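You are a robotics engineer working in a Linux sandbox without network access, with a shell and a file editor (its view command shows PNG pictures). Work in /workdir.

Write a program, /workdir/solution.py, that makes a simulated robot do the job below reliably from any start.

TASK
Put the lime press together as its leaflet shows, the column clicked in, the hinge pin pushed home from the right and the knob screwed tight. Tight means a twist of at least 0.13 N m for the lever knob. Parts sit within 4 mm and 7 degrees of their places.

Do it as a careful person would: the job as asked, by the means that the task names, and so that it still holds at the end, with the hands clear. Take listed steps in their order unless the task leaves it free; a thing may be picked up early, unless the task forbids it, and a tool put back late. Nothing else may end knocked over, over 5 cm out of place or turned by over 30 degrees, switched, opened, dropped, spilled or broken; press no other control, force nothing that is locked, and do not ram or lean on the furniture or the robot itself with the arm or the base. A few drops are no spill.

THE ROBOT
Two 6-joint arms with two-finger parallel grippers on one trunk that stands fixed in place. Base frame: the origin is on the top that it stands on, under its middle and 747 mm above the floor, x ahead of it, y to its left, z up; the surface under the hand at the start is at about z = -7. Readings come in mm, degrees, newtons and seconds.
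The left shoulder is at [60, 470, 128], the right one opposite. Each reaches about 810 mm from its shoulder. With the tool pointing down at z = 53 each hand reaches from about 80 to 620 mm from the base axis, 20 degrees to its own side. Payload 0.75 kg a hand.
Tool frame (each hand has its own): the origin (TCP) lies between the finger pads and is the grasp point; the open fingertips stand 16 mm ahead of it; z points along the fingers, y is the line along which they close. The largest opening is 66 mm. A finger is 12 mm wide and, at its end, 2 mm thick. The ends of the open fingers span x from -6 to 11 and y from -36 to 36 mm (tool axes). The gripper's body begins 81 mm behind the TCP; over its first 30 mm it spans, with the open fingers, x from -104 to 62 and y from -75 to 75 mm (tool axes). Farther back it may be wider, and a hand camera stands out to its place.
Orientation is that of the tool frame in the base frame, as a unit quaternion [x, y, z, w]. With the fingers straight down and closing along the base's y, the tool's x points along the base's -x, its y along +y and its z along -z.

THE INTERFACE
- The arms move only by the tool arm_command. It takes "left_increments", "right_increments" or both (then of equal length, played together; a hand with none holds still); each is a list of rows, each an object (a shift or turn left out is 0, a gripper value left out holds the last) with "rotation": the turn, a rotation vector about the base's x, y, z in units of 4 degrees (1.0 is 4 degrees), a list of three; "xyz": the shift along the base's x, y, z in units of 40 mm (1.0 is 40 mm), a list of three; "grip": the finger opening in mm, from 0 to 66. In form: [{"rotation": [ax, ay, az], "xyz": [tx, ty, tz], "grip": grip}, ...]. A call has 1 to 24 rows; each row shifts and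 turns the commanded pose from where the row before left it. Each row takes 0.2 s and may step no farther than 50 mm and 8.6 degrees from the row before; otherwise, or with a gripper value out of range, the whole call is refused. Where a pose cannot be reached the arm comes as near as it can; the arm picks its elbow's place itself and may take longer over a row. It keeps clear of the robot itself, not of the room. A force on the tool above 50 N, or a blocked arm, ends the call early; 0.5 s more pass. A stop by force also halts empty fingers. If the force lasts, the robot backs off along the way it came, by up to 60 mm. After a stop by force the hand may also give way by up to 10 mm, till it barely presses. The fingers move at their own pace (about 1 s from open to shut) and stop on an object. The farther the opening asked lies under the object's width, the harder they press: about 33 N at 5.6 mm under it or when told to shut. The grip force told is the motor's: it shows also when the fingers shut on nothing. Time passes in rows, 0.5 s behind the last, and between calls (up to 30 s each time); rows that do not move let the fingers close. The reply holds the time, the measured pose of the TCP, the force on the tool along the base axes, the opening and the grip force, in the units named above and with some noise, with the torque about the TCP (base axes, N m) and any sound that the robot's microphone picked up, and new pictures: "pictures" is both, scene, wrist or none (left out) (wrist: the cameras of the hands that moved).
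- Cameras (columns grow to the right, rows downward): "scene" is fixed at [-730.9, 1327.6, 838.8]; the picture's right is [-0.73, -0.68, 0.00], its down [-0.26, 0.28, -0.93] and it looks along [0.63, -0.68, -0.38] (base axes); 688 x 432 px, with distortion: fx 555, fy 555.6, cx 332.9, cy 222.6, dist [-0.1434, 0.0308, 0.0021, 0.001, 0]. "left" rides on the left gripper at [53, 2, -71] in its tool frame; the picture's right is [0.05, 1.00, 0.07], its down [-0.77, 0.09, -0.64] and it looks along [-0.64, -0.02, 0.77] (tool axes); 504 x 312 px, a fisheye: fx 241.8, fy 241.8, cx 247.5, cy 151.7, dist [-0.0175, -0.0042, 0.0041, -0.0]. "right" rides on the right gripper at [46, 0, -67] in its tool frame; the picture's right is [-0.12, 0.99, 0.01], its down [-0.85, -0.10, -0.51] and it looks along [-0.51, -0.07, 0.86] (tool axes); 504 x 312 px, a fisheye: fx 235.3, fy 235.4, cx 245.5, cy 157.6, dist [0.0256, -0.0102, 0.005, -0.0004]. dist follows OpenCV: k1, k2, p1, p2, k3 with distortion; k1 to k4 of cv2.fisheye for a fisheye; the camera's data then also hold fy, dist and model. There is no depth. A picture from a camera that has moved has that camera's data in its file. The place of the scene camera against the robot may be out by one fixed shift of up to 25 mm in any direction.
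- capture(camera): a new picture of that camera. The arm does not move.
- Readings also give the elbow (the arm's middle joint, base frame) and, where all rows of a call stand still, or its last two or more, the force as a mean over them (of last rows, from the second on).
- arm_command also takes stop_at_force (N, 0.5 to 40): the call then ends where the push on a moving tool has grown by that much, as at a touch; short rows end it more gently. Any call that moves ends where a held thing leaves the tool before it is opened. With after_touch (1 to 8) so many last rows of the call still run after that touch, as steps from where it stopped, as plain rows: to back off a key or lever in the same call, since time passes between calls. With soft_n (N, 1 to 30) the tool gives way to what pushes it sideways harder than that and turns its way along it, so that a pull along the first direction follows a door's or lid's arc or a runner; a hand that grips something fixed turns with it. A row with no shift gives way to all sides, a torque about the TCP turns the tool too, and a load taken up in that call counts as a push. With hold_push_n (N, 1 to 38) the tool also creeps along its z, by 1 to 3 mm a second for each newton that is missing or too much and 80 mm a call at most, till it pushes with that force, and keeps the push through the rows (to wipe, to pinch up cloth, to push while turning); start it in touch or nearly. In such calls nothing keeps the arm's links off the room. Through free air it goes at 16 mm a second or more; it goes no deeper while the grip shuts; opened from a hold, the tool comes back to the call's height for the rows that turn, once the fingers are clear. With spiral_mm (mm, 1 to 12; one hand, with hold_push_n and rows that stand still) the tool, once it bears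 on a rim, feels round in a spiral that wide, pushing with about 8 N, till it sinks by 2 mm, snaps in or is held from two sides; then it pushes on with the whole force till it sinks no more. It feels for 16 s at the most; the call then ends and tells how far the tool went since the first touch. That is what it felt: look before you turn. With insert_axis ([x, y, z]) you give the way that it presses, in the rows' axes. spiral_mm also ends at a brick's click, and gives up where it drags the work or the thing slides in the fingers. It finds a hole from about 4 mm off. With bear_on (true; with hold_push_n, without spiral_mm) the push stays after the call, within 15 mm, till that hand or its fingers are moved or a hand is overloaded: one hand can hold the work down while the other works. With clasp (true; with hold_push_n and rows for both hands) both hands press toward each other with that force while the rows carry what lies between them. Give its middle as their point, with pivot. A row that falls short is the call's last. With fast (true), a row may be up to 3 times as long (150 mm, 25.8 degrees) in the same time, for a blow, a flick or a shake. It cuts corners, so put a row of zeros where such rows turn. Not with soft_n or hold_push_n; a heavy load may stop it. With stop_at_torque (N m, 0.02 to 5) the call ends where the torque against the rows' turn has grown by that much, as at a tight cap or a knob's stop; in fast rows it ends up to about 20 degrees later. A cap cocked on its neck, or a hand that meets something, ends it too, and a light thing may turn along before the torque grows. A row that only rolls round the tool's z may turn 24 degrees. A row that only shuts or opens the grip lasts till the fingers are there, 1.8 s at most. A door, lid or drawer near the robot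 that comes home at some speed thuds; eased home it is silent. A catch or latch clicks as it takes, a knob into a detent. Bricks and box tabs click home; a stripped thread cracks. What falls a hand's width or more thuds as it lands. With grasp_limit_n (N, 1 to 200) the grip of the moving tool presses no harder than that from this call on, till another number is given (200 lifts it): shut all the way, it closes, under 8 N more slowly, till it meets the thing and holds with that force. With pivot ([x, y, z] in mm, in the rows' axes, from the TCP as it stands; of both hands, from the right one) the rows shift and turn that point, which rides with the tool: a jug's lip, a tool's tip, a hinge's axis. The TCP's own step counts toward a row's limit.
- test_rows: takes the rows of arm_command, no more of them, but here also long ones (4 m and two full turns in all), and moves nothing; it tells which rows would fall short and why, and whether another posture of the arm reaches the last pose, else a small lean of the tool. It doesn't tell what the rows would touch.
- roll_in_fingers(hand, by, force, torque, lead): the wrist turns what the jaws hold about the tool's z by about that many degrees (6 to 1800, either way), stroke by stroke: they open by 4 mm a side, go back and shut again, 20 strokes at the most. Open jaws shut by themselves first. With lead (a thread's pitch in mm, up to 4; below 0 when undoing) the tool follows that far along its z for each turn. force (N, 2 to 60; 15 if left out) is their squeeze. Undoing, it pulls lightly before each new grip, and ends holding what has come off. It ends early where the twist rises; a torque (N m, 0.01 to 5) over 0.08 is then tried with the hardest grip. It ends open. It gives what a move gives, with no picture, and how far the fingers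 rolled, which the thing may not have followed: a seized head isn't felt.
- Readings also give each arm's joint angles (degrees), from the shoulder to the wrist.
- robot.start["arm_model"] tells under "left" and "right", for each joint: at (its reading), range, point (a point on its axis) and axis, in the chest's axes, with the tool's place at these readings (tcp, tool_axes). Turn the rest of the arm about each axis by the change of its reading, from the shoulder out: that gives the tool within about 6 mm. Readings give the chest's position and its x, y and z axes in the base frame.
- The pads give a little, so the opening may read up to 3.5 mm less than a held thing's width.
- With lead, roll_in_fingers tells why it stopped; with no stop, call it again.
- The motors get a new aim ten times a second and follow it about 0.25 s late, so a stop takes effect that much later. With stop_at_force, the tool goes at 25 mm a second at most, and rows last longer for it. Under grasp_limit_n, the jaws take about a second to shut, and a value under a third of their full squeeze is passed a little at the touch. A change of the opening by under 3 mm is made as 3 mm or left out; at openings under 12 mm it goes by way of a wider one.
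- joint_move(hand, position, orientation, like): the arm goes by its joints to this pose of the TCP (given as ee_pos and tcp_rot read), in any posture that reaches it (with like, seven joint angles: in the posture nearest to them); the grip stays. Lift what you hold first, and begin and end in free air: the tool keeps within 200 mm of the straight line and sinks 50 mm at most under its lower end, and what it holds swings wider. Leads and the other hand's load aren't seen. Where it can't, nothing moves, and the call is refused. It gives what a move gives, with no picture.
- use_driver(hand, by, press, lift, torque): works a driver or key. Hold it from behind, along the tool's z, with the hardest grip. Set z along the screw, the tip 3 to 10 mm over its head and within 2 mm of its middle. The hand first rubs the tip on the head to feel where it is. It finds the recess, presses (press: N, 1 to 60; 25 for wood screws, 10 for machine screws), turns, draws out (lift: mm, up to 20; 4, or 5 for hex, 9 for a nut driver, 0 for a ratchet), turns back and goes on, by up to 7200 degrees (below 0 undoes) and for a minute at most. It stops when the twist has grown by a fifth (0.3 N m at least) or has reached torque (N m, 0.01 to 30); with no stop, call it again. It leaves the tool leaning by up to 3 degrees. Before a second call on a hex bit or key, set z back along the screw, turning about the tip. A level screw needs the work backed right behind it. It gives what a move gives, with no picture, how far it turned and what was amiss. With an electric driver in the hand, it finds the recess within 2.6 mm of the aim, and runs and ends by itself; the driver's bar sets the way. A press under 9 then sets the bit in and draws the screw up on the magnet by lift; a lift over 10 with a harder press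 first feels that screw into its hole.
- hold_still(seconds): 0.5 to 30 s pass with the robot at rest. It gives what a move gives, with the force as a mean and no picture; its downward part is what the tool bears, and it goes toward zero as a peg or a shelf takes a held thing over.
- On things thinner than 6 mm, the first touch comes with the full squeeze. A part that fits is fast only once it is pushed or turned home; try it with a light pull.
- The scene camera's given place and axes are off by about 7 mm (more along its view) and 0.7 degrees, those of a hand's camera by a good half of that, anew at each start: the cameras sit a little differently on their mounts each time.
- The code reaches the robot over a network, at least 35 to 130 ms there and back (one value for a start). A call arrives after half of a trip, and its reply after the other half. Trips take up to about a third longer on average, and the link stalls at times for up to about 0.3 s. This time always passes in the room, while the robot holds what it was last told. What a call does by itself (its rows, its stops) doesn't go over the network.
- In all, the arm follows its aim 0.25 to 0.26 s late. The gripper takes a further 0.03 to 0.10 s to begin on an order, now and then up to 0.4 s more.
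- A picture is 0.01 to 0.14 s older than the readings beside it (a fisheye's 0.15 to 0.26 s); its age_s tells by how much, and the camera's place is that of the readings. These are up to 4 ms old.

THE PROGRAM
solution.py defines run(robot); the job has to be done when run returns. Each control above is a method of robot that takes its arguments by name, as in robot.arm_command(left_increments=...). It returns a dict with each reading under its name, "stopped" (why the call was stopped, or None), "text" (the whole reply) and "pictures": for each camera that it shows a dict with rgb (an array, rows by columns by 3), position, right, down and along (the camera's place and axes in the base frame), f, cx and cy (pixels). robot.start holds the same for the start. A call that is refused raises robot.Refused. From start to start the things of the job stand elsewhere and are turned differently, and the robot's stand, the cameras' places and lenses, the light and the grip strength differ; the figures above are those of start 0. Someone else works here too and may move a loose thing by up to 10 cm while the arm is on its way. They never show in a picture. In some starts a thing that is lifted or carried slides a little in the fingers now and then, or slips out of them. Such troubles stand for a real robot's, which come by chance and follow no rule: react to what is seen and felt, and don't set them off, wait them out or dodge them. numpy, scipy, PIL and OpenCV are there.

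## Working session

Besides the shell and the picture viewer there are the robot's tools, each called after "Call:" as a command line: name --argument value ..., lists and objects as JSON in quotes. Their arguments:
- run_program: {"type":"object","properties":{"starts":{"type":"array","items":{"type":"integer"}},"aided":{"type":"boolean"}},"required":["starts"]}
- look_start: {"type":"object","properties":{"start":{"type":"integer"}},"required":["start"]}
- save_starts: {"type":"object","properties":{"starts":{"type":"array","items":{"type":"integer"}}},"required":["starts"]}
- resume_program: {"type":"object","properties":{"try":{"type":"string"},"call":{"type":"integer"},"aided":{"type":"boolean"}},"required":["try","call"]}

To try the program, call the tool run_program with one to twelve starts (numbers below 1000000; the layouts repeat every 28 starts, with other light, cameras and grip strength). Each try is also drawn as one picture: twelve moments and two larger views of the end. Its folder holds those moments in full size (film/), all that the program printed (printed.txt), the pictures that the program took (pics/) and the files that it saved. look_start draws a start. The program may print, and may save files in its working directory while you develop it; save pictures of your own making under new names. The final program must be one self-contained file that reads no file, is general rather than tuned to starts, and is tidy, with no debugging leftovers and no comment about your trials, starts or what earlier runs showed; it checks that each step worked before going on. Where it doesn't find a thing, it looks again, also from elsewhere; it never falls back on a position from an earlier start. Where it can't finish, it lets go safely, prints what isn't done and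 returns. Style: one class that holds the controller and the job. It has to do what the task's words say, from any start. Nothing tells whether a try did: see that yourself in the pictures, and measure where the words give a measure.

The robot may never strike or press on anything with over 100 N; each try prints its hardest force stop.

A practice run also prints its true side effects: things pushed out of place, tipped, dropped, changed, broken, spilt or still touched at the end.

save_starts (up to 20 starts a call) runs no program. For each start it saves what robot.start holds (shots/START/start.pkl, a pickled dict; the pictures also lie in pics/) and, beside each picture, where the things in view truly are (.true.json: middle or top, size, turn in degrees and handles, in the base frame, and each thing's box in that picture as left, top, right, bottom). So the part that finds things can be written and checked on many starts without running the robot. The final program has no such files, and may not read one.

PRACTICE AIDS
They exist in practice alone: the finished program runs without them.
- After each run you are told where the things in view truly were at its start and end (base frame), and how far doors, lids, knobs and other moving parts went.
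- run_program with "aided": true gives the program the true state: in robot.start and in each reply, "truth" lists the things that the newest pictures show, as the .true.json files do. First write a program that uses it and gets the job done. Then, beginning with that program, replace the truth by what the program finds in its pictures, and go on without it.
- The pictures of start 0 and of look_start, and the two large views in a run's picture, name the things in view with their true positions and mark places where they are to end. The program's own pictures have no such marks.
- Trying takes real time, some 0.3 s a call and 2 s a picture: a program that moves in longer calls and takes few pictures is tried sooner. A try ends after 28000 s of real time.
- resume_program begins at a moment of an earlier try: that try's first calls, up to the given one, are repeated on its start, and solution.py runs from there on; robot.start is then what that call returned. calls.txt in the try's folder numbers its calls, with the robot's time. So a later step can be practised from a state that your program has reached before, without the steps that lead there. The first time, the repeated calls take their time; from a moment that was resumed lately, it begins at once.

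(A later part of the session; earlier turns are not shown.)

```bash
cd /workdir && ls && wc -l src/*.py dev/*.py && cat src/a_geometry.py src/b_solids.py
```

```text
dev
pics
runs
shots
solution.py
src
start0
   200 src/a_geometry.py
   136 src/b_solids.py
   190 src/c_parts.py
   121 src/d_fit.py
   138 src/e_calibrate.py
   115 src/f_search.py
   148 src/g_paths.py
    73 src/h_grips.py
   165 src/m_control.py
   127 src/n_seeing.py
   111 src/o_planning.py
   196 src/p_handling.py
    23 src/q_job.py
     5 dev/calls.py
    20 dev/cam.py
    31 dev/dims.py
    12 dev/ed.py
    48 dev/harness.py
    13 dev/hyst.py
     7 dev/hyst2.py
    24 dev/kfit.py
    37 dev/kfit2.py
    81 dev/kin.py
    15 dev/lay.py
    75 dev/lib.py
    19 dev/mock.py
    12 dev/mont.py
    14 dev/quant.py
    42 dev/sfm.py
     9 dev/show.py
    33 dev/survey_pick.py
    30 dev/t1.py
    19 dev/t10.py
    14 dev/t11.py
    16 dev/t2.py
    18 dev/t3.py
    37 dev/t4.py
    15 dev/t5.py
    26 dev/t6.py
    16 dev/t7.py
    10 dev/t8.py
    15 dev/t9.py
    11 dev/torq.py
  2467 total
"""Puts the lime press together with two arms and their hand cameras.

The arms first calibrate themselves from a survey of the table.  Parts are found and measured by
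fitting the edges of their shapes to the pictures, also while they are held.  Lengths are in mm and
angles in degrees; a pose is a 4 x 4 matrix.
"""
import functools
import itertools
import math
from types import SimpleNamespace as Record

import cv2
import numpy as np
from scipy import ndimage, sparse
from scipy.sparse.csgraph import dijkstra
from scipy.spatial import ConvexHull, KDTree
from scipy.spatial.transform import Rotation

# ---------------------------------------------------------------- poses


def shift(x=0.0, y=0.0, z=0.0):
    pose = np.eye(4)
    pose[:3, 3] = x, y, z
    return pose


def turn(axis, angle):
    i, j = {"x": (1, 2), "y": (2, 0), "z": (0, 1)}[axis]
    pose = np.eye(4)
    pose[i, i] = pose[j, j] = np.cos(np.radians(angle))
    pose[j, i] = np.sin(np.radians(angle))
    pose[i, j] = -pose[j, i]
    return pose


def pose_of(position, axes):
    pose = shift(*position)
    pose[:3, :3] = axes
    return pose


def from_six(six):
    """The pose with this shift and this rotation vector."""
    return pose_of(six[:3], cv2.Rodrigues(np.radians(six[3:]))[0])


def to_six(pose):
    return np.r_[pose[:3, 3], Rotation.from_matrix(pose[:3, :3]).as_rotvec(degrees=True)]


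def inverse(pose):
    return pose_of(-pose[:3, 3] @ pose[:3, :3], pose[:3, :3].T)


def apply(pose, points):
    return np.asarray(points) @ pose[:3, :3].T + pose[:3, 3]


def step_between(a, b):
    """Shift and rotation vector, along the world's axes, that lead from pose a to pose b."""
    return np.r_[b[:3, 3] - a[:3, 3], to_six(b @ inverse(a))[3:]]


def stepped(pose, six):
    return pose_of(pose[:3, 3] + six[:3], from_six(six)[:3, :3] @ pose[:3, :3])


def norm(vectors):
    return np.sqrt(np.sum(np.square(vectors), axis=-1))


def unit(vectors):
    return vectors / (norm(vectors)[..., None] + 1e-12)


def dot(a, b):
    return np.sum(a * b, axis=-1)


def wrap(angle):
    return (angle + 180) % 360 - 180


def heading(vector):
    return np.degrees(np.arctan2(vector[1], vector[0]))


def angle_between(a, b):
    return np.degrees(np.arccos(np.clip(dot(unit(a), unit(b)), -1, 1)))


# ---------------------------------------------------------------- arms

HANDS = ("left", "right")
OTHER = {"left": "right", "right": "left"}
SHOULDER = {"left": np.array([60.0, 470, 128]), "right": np.array([60.0, -470, 128])}
JOINT_SIGN = {"left": np.array([-1, 1, 1, -1, 1, -1]), "right": np.ones(6)}
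JOINT_LOW = np.array([-175.0, -104, 2, -175, -105, -175])
JOINT_HIGH = np.array([175.0, 70, 178, 175, 126, 175])
UPPER_ARM = (59.6, 0.0, 300.0)
FOREARM = 300.0
HAND_LENGTH = 199.7
UP = np.array([0.0, 0, 1])
DOWN = turn("y", 180)


def link_poses(hand, q):
    """The frames behind each of the six joints; the last is the tool's."""
    waist = shift(*SHOULDER[hand]) @ turn("z", q[0])
    upper = waist @ turn("y", q[1])
    elbow = upper @ shift(*UPPER_ARM) @ turn("y", q[2])
    forearm = elbow @ shift(z=FOREARM) @ turn("z", q[3])
    wrist = forearm @ turn("y", q[4])
    return waist, upper, elbow, forearm, wrist, wrist @ turn("z", q[5]) @ shift(z=HAND_LENGTH)


def forward(hand, q):
    return link_poses(hand, q)[-1]


def jacobian(hand, q):
    """Shift and turn of the tool for one degree of each joint."""
    links = link_poses(hand, q)
    axes = np.array([link[:3, k] for link, k in zip(links, (2, 1, 1, 2, 1, 2))])
    levers = np.array([links[-1][:3, 3] - link[:3, 3] for link in links])
    return np.vstack([np.radians(np.cross(axes, levers).T), axes.T])


def joints_for(hand, tool, margin=0.0):
    """Joint angles with the elbow up and the wrist bent down, or None out of reach."""
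    x, y, z = (tool[:3, 3] - tool[:3, 2] * HAND_LENGTH - SHOULDER[hand]).tolist()
    reach, upper = math.hypot(x, y, z), math.hypot(*UPPER_ARM)
    if not 100 < reach < upper + FOREARM - 1 - max(margin, 0):
        return None
    crank, waist = math.atan2(UPPER_ARM[0], UPPER_ARM[2]), math.atan2(y, x)
    lift = math.acos((upper ** 2 + reach ** 2 - FOREARM ** 2) / (2 * upper * reach))
    shoulder = math.atan2(math.hypot(x, y), z) - lift - crank
    elbow = crank + math.acos((reach ** 2 - upper ** 2 - FOREARM ** 2) / (2 * upper * FOREARM))
    a, b, c, d = math.cos(waist), math.sin(waist), math.cos(shoulder + elbow), math.sin(shoulder + elbow)
    rest = np.dot([(a * c, b * c, -d), (-b, a, 0), (a * d, b * d, c)], tool[:3, :3]).tolist()
    q = np.degrees((waist, shoulder, elbow, math.atan2(rest[1][2], rest[0][2]),
                    math.atan2(math.hypot(*rest[2][:2]), rest[2][2]), math.atan2(rest[2][1], -rest[2][0])))
    return q if min(np.minimum(q - JOINT_LOW, JOINT_HIGH - q).tolist()) > margin else None


def read_tool(reply, hand):
    return pose_of(reply[hand + "_ee_pos"], Rotation.from_quat(reply[hand + "_tcp_rot"]).as_matrix())


def read_joints(reply, hand):
    """The joint readings, made finer with the help of the tool's reading."""
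    q = np.delete(reply[hand + "_joint angles"], 2) * JOINT_SIGN[hand]
    weight = np.repeat([10.0, 20.0], 3)
    miss = step_between(forward(hand, q), read_tool(reply, hand))
    system = np.vstack([jacobian(hand, q) * weight[:, None], 25 * np.eye(6)])
    return q + np.linalg.lstsq(system, np.r_[miss * weight, np.zeros(6)], rcond=None)[0]


# ---------------------------------------------------------------- fisheye cameras


def distortion(lens, angle):
    square, k = angle * angle, lens.dist
    return 1 + square * (k[0] + square * (k[1] + square * (k[2] + square * k[3])))


def pixels(lens, points):
    """Where points, given in the camera's frame, show in the picture."""
    radius = norm(points[..., :2]) + 1e-9
    angle = np.minimum(np.arctan2(radius, points[..., 2]), 1.5)
    return points[..., :2] * (angle * distortion(lens, angle) / radius)[..., None] * lens.focal + lens.centre


def rays(lens, spots):
    flat = (np.asarray(spots, float) - lens.centre) / lens.focal
    angle = radius = norm(flat) + 1e-9
    for _ in range(6):
        angle = radius / distortion(lens, angle)
    return np.concatenate([flat * (np.sin(angle) / radius)[..., None], np.cos(angle)[..., None]], axis=-1)


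def project(view, points):
    return pixels(view.lens, apply(inverse(view.pose), points))


def sample(image, spots, how=cv2.INTER_LINEAR):
    spots = spots.astype(np.float32)
    return cv2.remap(image, spots[..., 0], spots[..., 1], how, borderMode=cv2.BORDER_REPLICATE)


def lens_of(picture):
    return Record(focal=np.array([picture["f"], picture["fy"]]), centre=np.array([picture["cx"], picture["cy"]]),
                  dist=np.array(picture["dist"]))


def camera_pose(picture):
    axes = np.array([picture["right"], picture["down"], picture["along"]]).T
    return pose_of(picture["position"], Rotation.from_matrix(axes).as_matrix())


# ---------------------------------------------------------------- solids and their edges

# How a face differs from its surroundings in red, green, blue and greenness.
PLAIN, GREEN, BRIGHT = (0, 0, 0, 0), (0, 0, 0, 1), (0.1, 0.45, 0.8, 0.35)
BLACK, DARK = (-0.65, -0.6, -0.45, 0), (-0.58, -0.58, -0.58, 0)
# Points along a solid's edges, with the normals and tones of the faces on their two sides.
MARK = np.dtype([("point", float, 3), ("along", float, 3), ("normals", float, (2, 3)), ("tones", float, (2, 4)),
                 ("length", float), ("bevel", float), ("trust", float)])


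def loft(rings, bevel=0.0, trust=1.0, tone=PLAIN):
    """A solid through anticlockwise rings of points that go up on its outside.

    Bevel and trust may be given for each ring, the tone for each band between two rings.
    """
    a = np.array(rings, float)
    b = np.roll(a, -1, axis=1)
    normal = unit(np.cross(b[1:] - a[:-1], a[1:] - b[:-1]))
    faces = np.concatenate([np.stack(corners, axis=2).reshape(-1, 3, 3)
                            for corners in ((a[:-1], b[:-1], b[1:]), (a[:-1], b[1:], a[1:]))])
    faces = faces[norm(np.cross(faces[:, 1] - faces[:, 0], faces[:, 2] - faces[:, 0])) > 1e-6]
    tone = np.broadcast_to(tone, (len(a) - 1, 4))
    bevel, trust = np.broadcast_to(bevel, len(a)), np.broadcast_to(trust, len(a))
    closed, marks = np.allclose(a[0], a[-1]), []
    for i, j in np.ndindex(normal.shape[:2]):
        edges = [(a[i + 1, j], (normal[i, j - 1], normal[i, j]), tone[[i, i]], max(trust[i:i + 2]))]
        if i or closed:
            edges.append((b[i, j], (normal[i, j], normal[i - 1, j]), tone[[i, i - 1]], trust[i]))
        for end, normals, tones, worth in edges:
            span = end - a[i, j]
            length = norm(span)
            if worth and length > 1e-6 and normals[0] @ normals[1] < 0.9999:
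                count = int(np.ceil(length / 2.2))
                marks += [(a[i, j] + span * (k + 0.5) / count, span / length, normals, tones, length / count,
                           bevel[i], worth) for k in range(count)]
    return Record(faces=faces, marks=np.array(marks, MARK))


def outline(x0, x1, y0, y1, z, radius=(0, 0, 0, 0)):
    """A rectangle with these corner radii."""
    points = []
    for k, (x, y, r) in enumerate(zip((x1, x0, x0, x1), (y1, y1, y0, y0), radius)):
        cx, cy = x - r * (1 if k in (0, 3) else -1), y - r * (1 if k < 2 else -1)
        for angle in np.radians(90 * k + np.linspace(0, 90, 7 if r else 1)):
            points.append((cx + r * np.cos(angle), cy + r * np.sin(angle), z))
    return np.array(points)


def capped(rings, **style):
    return loft([0 * rings[0] + rings[0].mean(axis=0), *rings, 0 * rings[0] + rings[-1].mean(axis=0)], **style)


def block(x0, x1, y0, y1, z0, z1, **style):
    return capped([outline(x0, x1, y0, y1, z) for z in (z0, z1)], **style)


def sleeve(outer, inner, z0, z1):
    """A green rectangular tube, given by its outer and inner half sizes."""
    rings = [outline(-x, x, -y, y, z) for (x, y), z in
             ((outer, z0), (outer, z1), (inner, z1), (inner, z0), (outer, z0))]
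    return loft(rings, bevel=(1.2, 1.2, 0, 0, 1.2), trust=(1, 1, 1.5, 0, 1), tone=(GREEN, GREEN, DARK, GREEN))


def pierced(rim, z1, hole, floor=None, bevel=0.0, tone=PLAIN, hole_trust=1.0):
    """A plate from the outline rim up to z1 with a round hole (x, y, radius), which may have a floor."""
    middle, ahead = np.array(hole[:2]), np.roll(rim, -1, axis=0)
    steps = np.maximum(1, np.round(angle_between(rim[:, :2] - middle, ahead[:, :2] - middle) / 10))
    z0 = rim[0, 2]
    rim = np.concatenate([np.linspace(a[:2], b[:2], int(n), endpoint=False) for a, b, n in zip(rim, ahead, steps)])
    bore = middle + hole[2] * unit(rim - middle)
    rings = [(rim, z0, bevel, 1), (rim, z1, bevel, 1), (bore, z1, 0, hole_trust)]
    if floor is None:
        rings += [(bore, z0, 0, hole_trust), rings[0]]
    else:
        rings = [(0 * bore + middle, z0, 0, 0), *rings, (bore, floor, 0, 0), (0 * bore + middle, floor, 0, 0)]
    return loft([np.c_[flat, np.full(len(flat), z)] for flat, z, _, _ in rings], [ring[2] for ring in rings],
                [ring[3] for ring in rings], tone)


def lathe(profile, sides=32, **style):
    """A solid of revolution through (radius, z) pairs."""
    angle = np.linspace(0, 2 * np.pi, sides, endpoint=False)
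    return loft([np.c_[r * np.cos(angle), r * np.sin(angle), np.full(sides, z)] for r, z in profile], **style)


def moved(pose, solid):
    marks = solid.marks.copy()
    marks["point"] = apply(pose, marks["point"])
    for field in ("along", "normals"):
        marks[field] = marks[field] @ pose[:3, :3].T
    return Record(faces=apply(pose, solid.faces), marks=marks)


def shape_of(solids, scale=1.0):
    marks = np.concatenate([solid.marks for solid in solids])
    marks["point"] *= scale
    faces = np.concatenate([solid.faces for solid in solids]) * scale
    low, high = faces.min(axis=(0, 1)), faces.max(axis=(0, 1))
    return Record(faces=faces, marks=marks, low=low, high=high, middle=(low + high) / 2,
                  radius=norm(high - low) / 2)


def hidden(faces, eye, points):
    """Which points lie behind the faces, seen from the eye."""
    a, b, c = (faces - eye).transpose(1, 0, 2)
    volume = dot(np.cross(a, b), c)
    front = volume < -1e-6
    a, b, c, sight = a[front], b[front], c[front], (points - eye).astype(np.float32)
    u, v, w = (sight @ (np.cross(p, q) / volume[front, None]).T.astype(np.float32)
               for p, q in ((b, c), (c, a), (a, b)))
    return ((u >= 0) & (v >= 0) & (w >= 0) & (u + v + w > 1.002)).any(axis=1)


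def contours(shape, eye):
    """The outlines and creases that show from the eye: points, normals, weights and the tones inside them."""
    marks = shape.marks
    facing = dot(marks["normals"], (eye - marks["point"])[:, None]) > 0
    fold = dot(marks["normals"][:, 0], marks["normals"][:, 1])
    keep = np.flatnonzero((facing[:, 0] != facing[:, 1]) | ((fold < 0.75) & facing[:, 0]))
    lifted = marks["point"][keep] + 0.25 * unit(marks["normals"][keep].sum(axis=1))
    keep = keep[~hidden(shape.faces, eye, lifted)]
    marks, facing, fold = marks[keep], facing[keep], fold[keep, None]
    sight, out = unit(eye - marks["point"]), unit(marks["normals"].sum(axis=1))
    rim = facing[:, :1] != facing[:, 1:]
    across = np.cross(marks["along"], sight)
    normal = unit(np.where(fold < 0.75, across, out - sight * dot(out, sight)[:, None]))
    normal *= np.where(rim & (dot(normal, out)[:, None] < 0), -1, 1)
    rounding = np.where(rim, normal, out) - out / np.sqrt(np.maximum(0.5 + fold / 2, 0.1))
    weight = marks["length"] * np.abs(dot(across, normal)) * marks["trust"] * np.where(rim[:, 0], 1.0, 0.5)
    front = np.where(facing[:, :1], marks["tones"][:, 0], marks["tones"][:, 1])
    back = marks["tones"].sum(axis=1) - front
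    tone = np.where((back == DARK).all(axis=1)[:, None], -back, np.where(rim, front, front - back))
    tone = np.where((front == DARK).all(axis=1)[:, None], np.where(rim, front, front - back), tone)
    return marks["point"] + marks["bevel"][:, None] * rounding, normal, weight, unit(tone), keep
```

```bash
cd /workdir && cat src/c_parts.py src/h_grips.py
```

```text
# ---------------------------------------------------------------- the parts of the press

# Each part's frame has z = 0 where the part stands.  The press's x points to its front, its y to the pin's head.
BOWL_X, TOWER_TOP, COLUMN_LENGTH, HOLE_Z, STUD_X, PIN_RADIUS, CHEEK_Y = 75.0, 85.7, 166.0, 156.0, 150.0, 8.8, 11.4
PLATE_TOP, RACK_TOP = 14.3, 10.0
COLUMN_IN_RACK, FUNNEL_IN_RACK = np.array([-70.6, -40.6, RACK_TOP]), np.array([61.6, -37.4, 14.0])
SEATS = {"column": shift(z=55.7), "cup": shift(BOWL_X, 0, 11.7), "holder": shift(z=TOWER_TOP),
         "funnel": shift(BOWL_X, 0, 69.5), "cone": shift(BOWL_X, 0, 97.5), "spring": shift(z=111.7),
         "head": shift(z=155.7), "lever": shift(z=187.7),
         "pin": shift(0, CHEEK_Y, 211.7 - PIN_RADIUS) @ turn("z", -90), "knob": shift(STUD_X, 0, 224.7)}
# What guides each part into its seat, and how far from the seat the two begin to overlap.
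GUIDES = {"column": ("base", 30), "cup": ("base", 3), "holder": ("column", 136), "funnel": ("holder", 26),
          "cone": ("funnel", 10), "spring": ("column", 110), "head": ("column", 66), "lever": ("column", 22.4),
          "pin": ("lever", 32), "knob": ("lever", 12)}
# How deep in its guide a part may catch on a ledge, and how widely to feel for the way on, along and across the press.
LEDGES = {"column": [(1, 1, 1)], "holder": [(0, 0, 1), (6.5, 1, 0)], "spring": [(6.5, 1.6, 1.6)],
          "head": [(0, 0, 1), (6.5, 1, 0)], "lever": [(0, 0, 1)], "cone": [(1, 2, 2)], "pin": [(2, 1.5, 1.5)]}
# How far from its seat the fingers leave a part at the latest.
SHORT = {"holder": 8.0, "pin": 9.0}
# The point of a part that goes in first, where that is not its origin.
NOSES = {"lever": (0, 0, 11.6), "pin": (32, 0, PIN_RADIUS)}
TONES = {"base": GREEN, "holder": GREEN, "head": GREEN, "lever": GREEN, "pin": BLACK, "knob": BLACK}
ROUND = ("cup", "funnel", "cone", "spring", "knob")


@functools.cache
def solids():
    green, upright = {"bevel": 1.2, "tone": GREEN}, turn("x", 90)
    lying = shift(z=PIN_RADIUS) @ turn("y", 90)
    roof = np.array([(-13, 33), (14, 33), (14, 37), (0, 41.5), (-13, 37)])
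    return {
        "base": [pierced(outline(-29.6, 129.7, -54.8, 54.8, 2, [14] * 4), PLATE_TOP, (BOWL_X, 0, 27.4), 11.7,
                         hole_trust=0.3, **green),
                 sleeve((20.45, 17.5), (10.25, 7.4), PLATE_TOP, TOWER_TOP)],
        "column": [moved(upright, pierced(outline(-10, 10, 0, COLUMN_LENGTH, -7, (9.9, 9.9, 0, 0)), 7,
                                          (0, HOLE_Z, 3.25)))],
        "cup": [lathe([(0, 0), (25.5, 0), (25.5, 49.5), (23.7, 49.5), (23.7, 1.5), (0, 1.5)],
                      tone=(PLAIN, PLAIN, BRIGHT, DARK, PLAIN), trust=(0, 0.7, 1, 1.5, 0, 0))],
        "holder": [sleeve((17.6, 14.75), (10.4, 7.55), 0, 26), block(16.6, 44, -8.9, 8.9, 0, 10, **green),
                   moved(shift(BOWL_X), lathe([(33.9, 0), (33.9, 9.8), (24.85, 9.8), (24.85, 0), (33.9, 0)],
                                              **green))],
        "funnel": [lathe([(2.6, 0), (4.7, 0), (4.7, 5.5), (24, 19.5), (24, 26), (29.4, 26), (29.4, 37.8),
                          (27.5, 37.8), (27.5, 28), (22, 28), (22, 20.4), (2.6, 7), (2.6, 0)],
                         tone=[PLAIN] * 6 + [BRIGHT, DARK, BRIGHT, DARK, BRIGHT, DARK])],
        "cone": [lathe([(0, 0), (26.2, 0), (26.2, 1.3), (18.3, 1.3), (18.2, 10), (16.5, 17), (13.5, 23), (9.5, 28),
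                        (5, 32), (0, 35.3)], tone=BRIGHT, trust=(1, 1, 1, 0, 1, 1, 1, 1, 1, 1))],
        "spring": [lathe([(15.4, 0), (15.4, 44), (13.3, 44), (13.3, 0), (15.4, 0)], bevel=1,
                         tone=(BRIGHT, BRIGHT, PLAIN, PLAIN), trust=(1, 1, 0.3, 0, 1))],
        "head": [sleeve((17.6, 14.75), (10.4, 7.55), 0, 32), block(16.6, 84, -9, 9, 24.3, 32, **green),
                 moved(shift(BOWL_X), lathe([(0, 0), (27.7, 0), (27.5, 5), (26.5, 10), (24.5, 15), (21, 19), (15, 22),
                                             (9, 24.5), (0, 25)], trust=0.6))],
        "lever": [block(67.5, 84, -7.1, 7.1, 0, 25, **green), block(14, 158.5, -7.4, 7.4, 25, 37, **green),
                  *(moved(upright, pierced(outline(-12.2, 24, 11.6, 37, y, [4] * 4), y + 3.8, (0, 24, 3.3),
                                           tone=GREEN)) for y in (-CHEEK_Y, CHEEK_Y - 3.8)),
                  moved(upright, capped([np.c_[roof, np.full(5, y)] for y in (-7.6, 7.6)], tone=GREEN)),
                  moved(shift(STUD_X), lathe([(0, 37), (4, 37), (4, 49), (0, 49)], 16))],
        "pin": [moved(lying, lathe([(0, -13.7), (PIN_RADIUS, -13.7), (PIN_RADIUS, 0), (0, 0)], 24, tone=BLACK)),
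                moved(lying, lathe([(0, 0), (2.9, 0), (2.9, 28), (1.6, 32), (0, 32)], 16))],
        "knob": [lathe([(0, 0), (9.4, 0), (12.3, 4), (14.9, 9), (15.6, 14), (15.6, 19), (13.9, 24), (11, 26.8),
                        (6, 29), (0, 29.5)], tone=BLACK)],
        "rack": [block(-104.6, 104.6, -74.7, 74.7, 0, RACK_TOP),
                 pierced(outline(27.8, 95.4, -71.3, -3.4, RACK_TOP), 40, (61.6, -37.4, 25.4)),
                 block(-91.6, -50.1, -58.6, -22.7, RACK_TOP, 39.5), block(-97, -56, 27.3, 62.6, RACK_TOP, 20),
                 block(-19, -1, -30, -22, RACK_TOP, 19)],
        "leaflet": [moved(turn("y", -54), block(0, 330, -212, 212, -2, 0, tone=BRIGHT))],
    }


# ---------------------------------------------------------------- the robot's own shape

# Pieces are given by two rectangles (x0, x1, y0, y1, z); a finger's y counts from its pad.
FINGER = (((-22.7, 20, 5.6, 27.6, -42), (-2.3, 7.5, 0, 1.8, 16)),
          ((-27, 29, 6, 34, -62), (-23, 27, 5.6, 30, -42)), ((-18, 20, 4, 34, -78), (-20, 22, 4, 34, -62)))


def piece(lower, upper):
    return np.array([outline(*lower), outline(*upper)])


def finger_pieces(opening):
    pieces = [piece(*ends) + (0, opening / 2, 0) for ends in FINGER]
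    return [side for corners in pieces for side in (corners, corners[:, ::-1] * (1, -1, 1))]


def fingertips(opening):
    """The edges of the fingers that stand out against the room for the hand's own camera."""
    root = [(19.1, 27.6, -42), (-22.7, 27.6, -42), (-22.7, 5.65, -42), (23, 5.65, -42)]
    tip = [(7.7, 1.8, 16), (-2.3, 1.8, 16), (-2.3, 0.05, 16), (7.3, 0.05, 16)]
    corners = np.array([0.8 * np.array(root) + 0.2 * np.array(tip), tip]) + (0, opening / 2, 0)
    return shape_of([capped(list(side), tone=BLACK, trust=(0, 0, 1, 1))
                     for side in (corners, corners[:, ::-1] * (1, -1, 1))])


def clear_of_fingers(lens, mount, opening, size):
    """The mask of the pixels that show the room."""
    spots = np.dstack(np.meshgrid(np.arange(size[1]), np.arange(size[0])))
    clear = (norm(spots - lens.centre) < 0.505 * size[1]).astype(np.uint8)
    clear[[0, -1]] = clear[:, [0, -1]] = 0
    for lower, upper in finger_pieces(opening):
        rings = pixels(lens, apply(inverse(mount), np.linspace(lower, upper, 6)))
        for pair in zip(rings, rings[1:]):
            cv2.fillConvexPoly(clear, cv2.convexHull(np.concatenate(pair).round().astype(np.int32)), 0)
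    return cv2.erode(clear, cv2.getStructuringElement(cv2.MORPH_ELLIPSE, (7, 7)))


def box(x0, x1, y0, y1, z0, z1):
    return piece((x0, x1, y0, y1, z0), (x0, x1, y0, y1, z1))


def cells_of(pieces):
    """Convex pieces with their bounding planes."""
    corners = np.array(pieces, float)
    lower, upper = corners[:, 0], corners[:, 1]
    sides = unit(np.cross(np.roll(upper, -1, axis=1) - lower, upper - np.roll(lower, -1, axis=1)))
    normals = np.concatenate([sides, np.broadcast_to([UP, -UP], (len(corners), 2, 3))], axis=1)
    corners = corners.reshape(-1, 8, 3)
    return Record(corners=corners, planes=np.dstack([normals, -(normals @ corners.transpose(0, 2, 1)).max(axis=2)]))


@functools.cache
def arm_cells(opening):
    """The fingers, the rail, the camera, the bracket, the wrist and the two links, each in its link's frame."""
    hand = [*finger_pieces(opening), box(-28, 28, -75, 75, -106, -72), box(28, 66, -18, 18, -92, -62),
            box(-117, -28, -25, 25, -145, -88), box(-32, 32, -45, 45, -222, -106)]
    cells = cells_of([*hand, box(-25, 25, -40, 40, 0, FOREARM), piece((-25, 25, -45, 45, 0), (-25, 85, -45, 45, 325))])
    cells.links = [5] * len(hand) + [3, 1]
    return cells


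def cloud_of(faces, spacing):
    """Points all over the faces, about that far apart."""
    points = []
    for corners in faces:
        a, b, c = np.roll(corners, -np.argmin(norm(corners - np.roll(corners, -1, axis=0))), axis=0)
        edge = np.linspace(a, b, int(2 + 1.5 * norm(b - a) / spacing))
        points.append(np.linspace(edge, c, int(2 + 1.5 * norm(c - a) / spacing)).reshape(-1, 3))
    points = np.concatenate([faces.reshape(-1, 3), *points])
    return points[np.unique(np.floor(points / spacing) @ (1e8, 1e4, 1), return_index=True)[1]]


@functools.lru_cache(maxsize=32)
def part_shape(name, scale):
    shape = shape_of(solids()[name], scale)
    bounds = [scale * np.c_[solid.faces.min(axis=(0, 1)), solid.faces.max(axis=(0, 1))] for solid in solids()[name]]
    shape.cells, shape.core = cells_of([box(*bound.ravel()) for bound in bounds]), bounds[0].mean(axis=1)
    shape.cloud = cloud_of(shape.faces, 14 if name == "leaflet" else 5.5)
    return shape


def in_press(name, scale):
    return pose_of(scale * SEATS[name][:3, 3], SEATS[name][:3, :3]) if name in SEATS else np.eye(4)


@functools.lru_cache(maxsize=2)
def press_shape(names, scale):
    return shape_of([moved(in_press(name, scale), part_shape(name, scale)) for name in names])


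def symmetries(name, scale, step=15):
    """The turns that leave a part as it is."""
    if name == "pin":
        axis = shift(z=scale * PIN_RADIUS)
        return [axis @ turn("x", angle) @ inverse(axis) for angle in range(0, 360, step)]
    turns = [turn("z", angle) for angle in range(0, 360, step if name in ROUND else 180 if name == "column" else 360)]
    if name == "spring":
        turns += [shift(z=part_shape(name, scale).high[2]) @ DOWN @ spin for spin in turns]
    return turns


@functools.cache
def resting_poses(name, scale):
    """The ways in which a part can lie with its core over the origin, the upright one first."""
    shape = part_shape(name, scale)
    volumes = np.linalg.det(shape.faces)
    corners = shape.faces.reshape(-1, 3) - volumes @ shape.faces.sum(axis=1) / (4 * volumes.sum())
    hull, downs = ConvexHull(corners), [-UP]
    turns = np.array(symmetries(name, scale))[:, :3, :3]
    for k in np.argsort(-hull.equations[:, 3]):
        down = hull.equations[k, :3]
        bears = np.linalg.lstsq(corners[hull.simplices[k]].T, down, rcond=None)[0].min() > -1e-6
        low = hull.equations[k, 3] > -32 * scale
        if bears and low and angle_between((turns @ down)[:, None], np.array(downs)).min() > 30:
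            downs.append(down)
    rests = []
    for down in downs:
        tipped = pose_of((0, 0, 0), Rotation.align_vectors([-UP], [down])[0].as_matrix())
        rests.append(shift(*-apply(tipped, shape.core)[:2], -apply(tipped, shape.faces)[..., 2].min()) @ tipped)
    return [shift(*-shape.core[:2]), *rests[1:]]


# ---------------------------------------------------------------- ways to hold the parts

PAD = np.array([2.5, 0, 10])
BACK_OFF = 45.0
# A grip with this demerit serves only to shift a part on the table.
SHIFT_ONLY = 6.0
# The spot between the pads, the width there, the headings and the best tilt of the tool, and the grip's demerit.
PINCHES = {
    "base": [((0, 0, 56), 40.9, (90, 270), 0, 0), ((0, 0, 56), 35, (0, 180), 0, 0)],
    "column": [((0, 0, 90), 14, (0,), 45, 0), ((0, 0, 125), 14, (0,), 35, 1), ((0, 0, 105), 20, (90,), 40, 2)],
    "cup": [((0, 0, 34), 51, (0,), 20, 0)],
    "holder": [((0, 0, 18), 29.5, (0, 180), 45, 0), ((0, 0, 21), 35.2, (90, 270), 45, 1.5),
               ((32, 0, 9), 17.8, (0, 180), 20, SHIFT_ONLY),
               *((apply(shift(BOWL_X) @ turn("z", way), (0, 29.4, 9)), 9, (way, way + 180), 20, SHIFT_ONLY)
                 for way in range(-180, 1, 45))],
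    "funnel": [((0, 0, 34), 58.8, (0,), 10, 0), *(((0, y, 37), 1.9, (0,), 5, 1) for y in (-28.45, 28.45))],
    "cone": [((0, 0, 10), 36.4, (0,), 15, 0)],
    "spring": [((0, 0, 31), 30.8, (0,), 30, 0)],
    "head": [((0, 0, 19), 29.5, (0, 180), 25, 0), ((34, 0, 30), 18, (0, 180), 20, 3),
             ((BOWL_X, 0, 10), 55.2, (45, 135, 225, 315), 20, SHIFT_ONLY)],
    "lever": [((x, 0, 31), 14.8, (0, 180), 30, abs(x - 50) / 30) for x in (36, 55, 76, 100, 125)],
    "pin": [((-7, 0, 9.3), 17.6, (0,), 0, 0), ((-7, 0, 9.3), 17.6, (180,), 0, 2),
            *(((x, 0, 10), 5.8, (0, 180), 0, SHIFT_ONLY) for x in (10, 22))],
    "knob": [((-2.5, 0, 16.5), 31.2, (0,), 0, 0)],
}


@functools.cache
def grips_for(name, scale):
    """The poses of the tool in a part's frame in which it can hold the part, the best first."""
    cloud, grips = part_shape(name, scale).cloud.T, []
    for spot, width, headings, best, demerit in PINCHES[name]:
        opening = min(scale * width + 9, 66)
        cells = cells_of(arm_cells(round(opening)).corners[:10].reshape(-1, 2, 4, 3))
        for way, tilt in itertools.product(headings, range(-180, 180, 10)):
            tool = shift(*scale * np.array(spot)) @ turn("z", way) @ turn("y", -best - tilt) @ DOWN @ shift(*-PAD)
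            room = gaps(cells, tool[None], cloud, -np.inf)
            if room[:6].min() > 1.5 and room[6:].min() > 7:
                slant = SHIFT_ONLY if tilt and name == "knob" else min((tilt / 18) ** 2, SHIFT_ONLY)
                grips.append(Record(tool=tool, width=scale * width, opening=opening,
                                    cost=demerit + slant + abs(tilt) / 100))
    return sorted(grips, key=lambda grip: grip.cost)


def strain(q):
    """How awkward a posture is."""
    if q is None or q[4] < 14 or q[2] < 26:
        return np.inf
    elbow, forearm, wrist, roll = np.abs(q[2:]).tolist()
    excess = (60 - elbow) / 20, (35 - wrist) / 15, (wrist - 110) / 10, (forearm - 60) / 35, (roll - 140) / 20
    return sum(part * part for part in excess if part > 0) + (forearm / 120) ** 2 + (roll / 300) ** 2


def easiest(hand, tools, lift, opening, cloud, floor, limit=np.inf):
    """Which of the tool's poses is easiest to reach, also backed off and lifted: its cost and its index."""
    options = []
    for index, tool in enumerate(tools):
        if tool[2, 2] < -0.3 and strain(joints_for(hand, tool, 5)) < limit:
            stations = (tool, tool @ shift(z=-BACK_OFF), shift(*lift) @ tool, shift(*lift / 2) @ tool)
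            postures = [joints_for(hand, station, 5) for station in stations]
            options.append((max(map(strain, postures)), index, postures))
    best = None
    for cost, index, postures in sorted(options):
        total = cost
        for q in postures:
            if total < limit:
                room = arm_room(hand, q, opening, cloud, floor - 1)
                total = max(total, cost + (max(18 - room, 0) / 6) ** 2 if room > 9 else np.inf)
        if total < limit:
            limit, best = total, index
    return (np.inf, None) if best is None else (limit, best)
```

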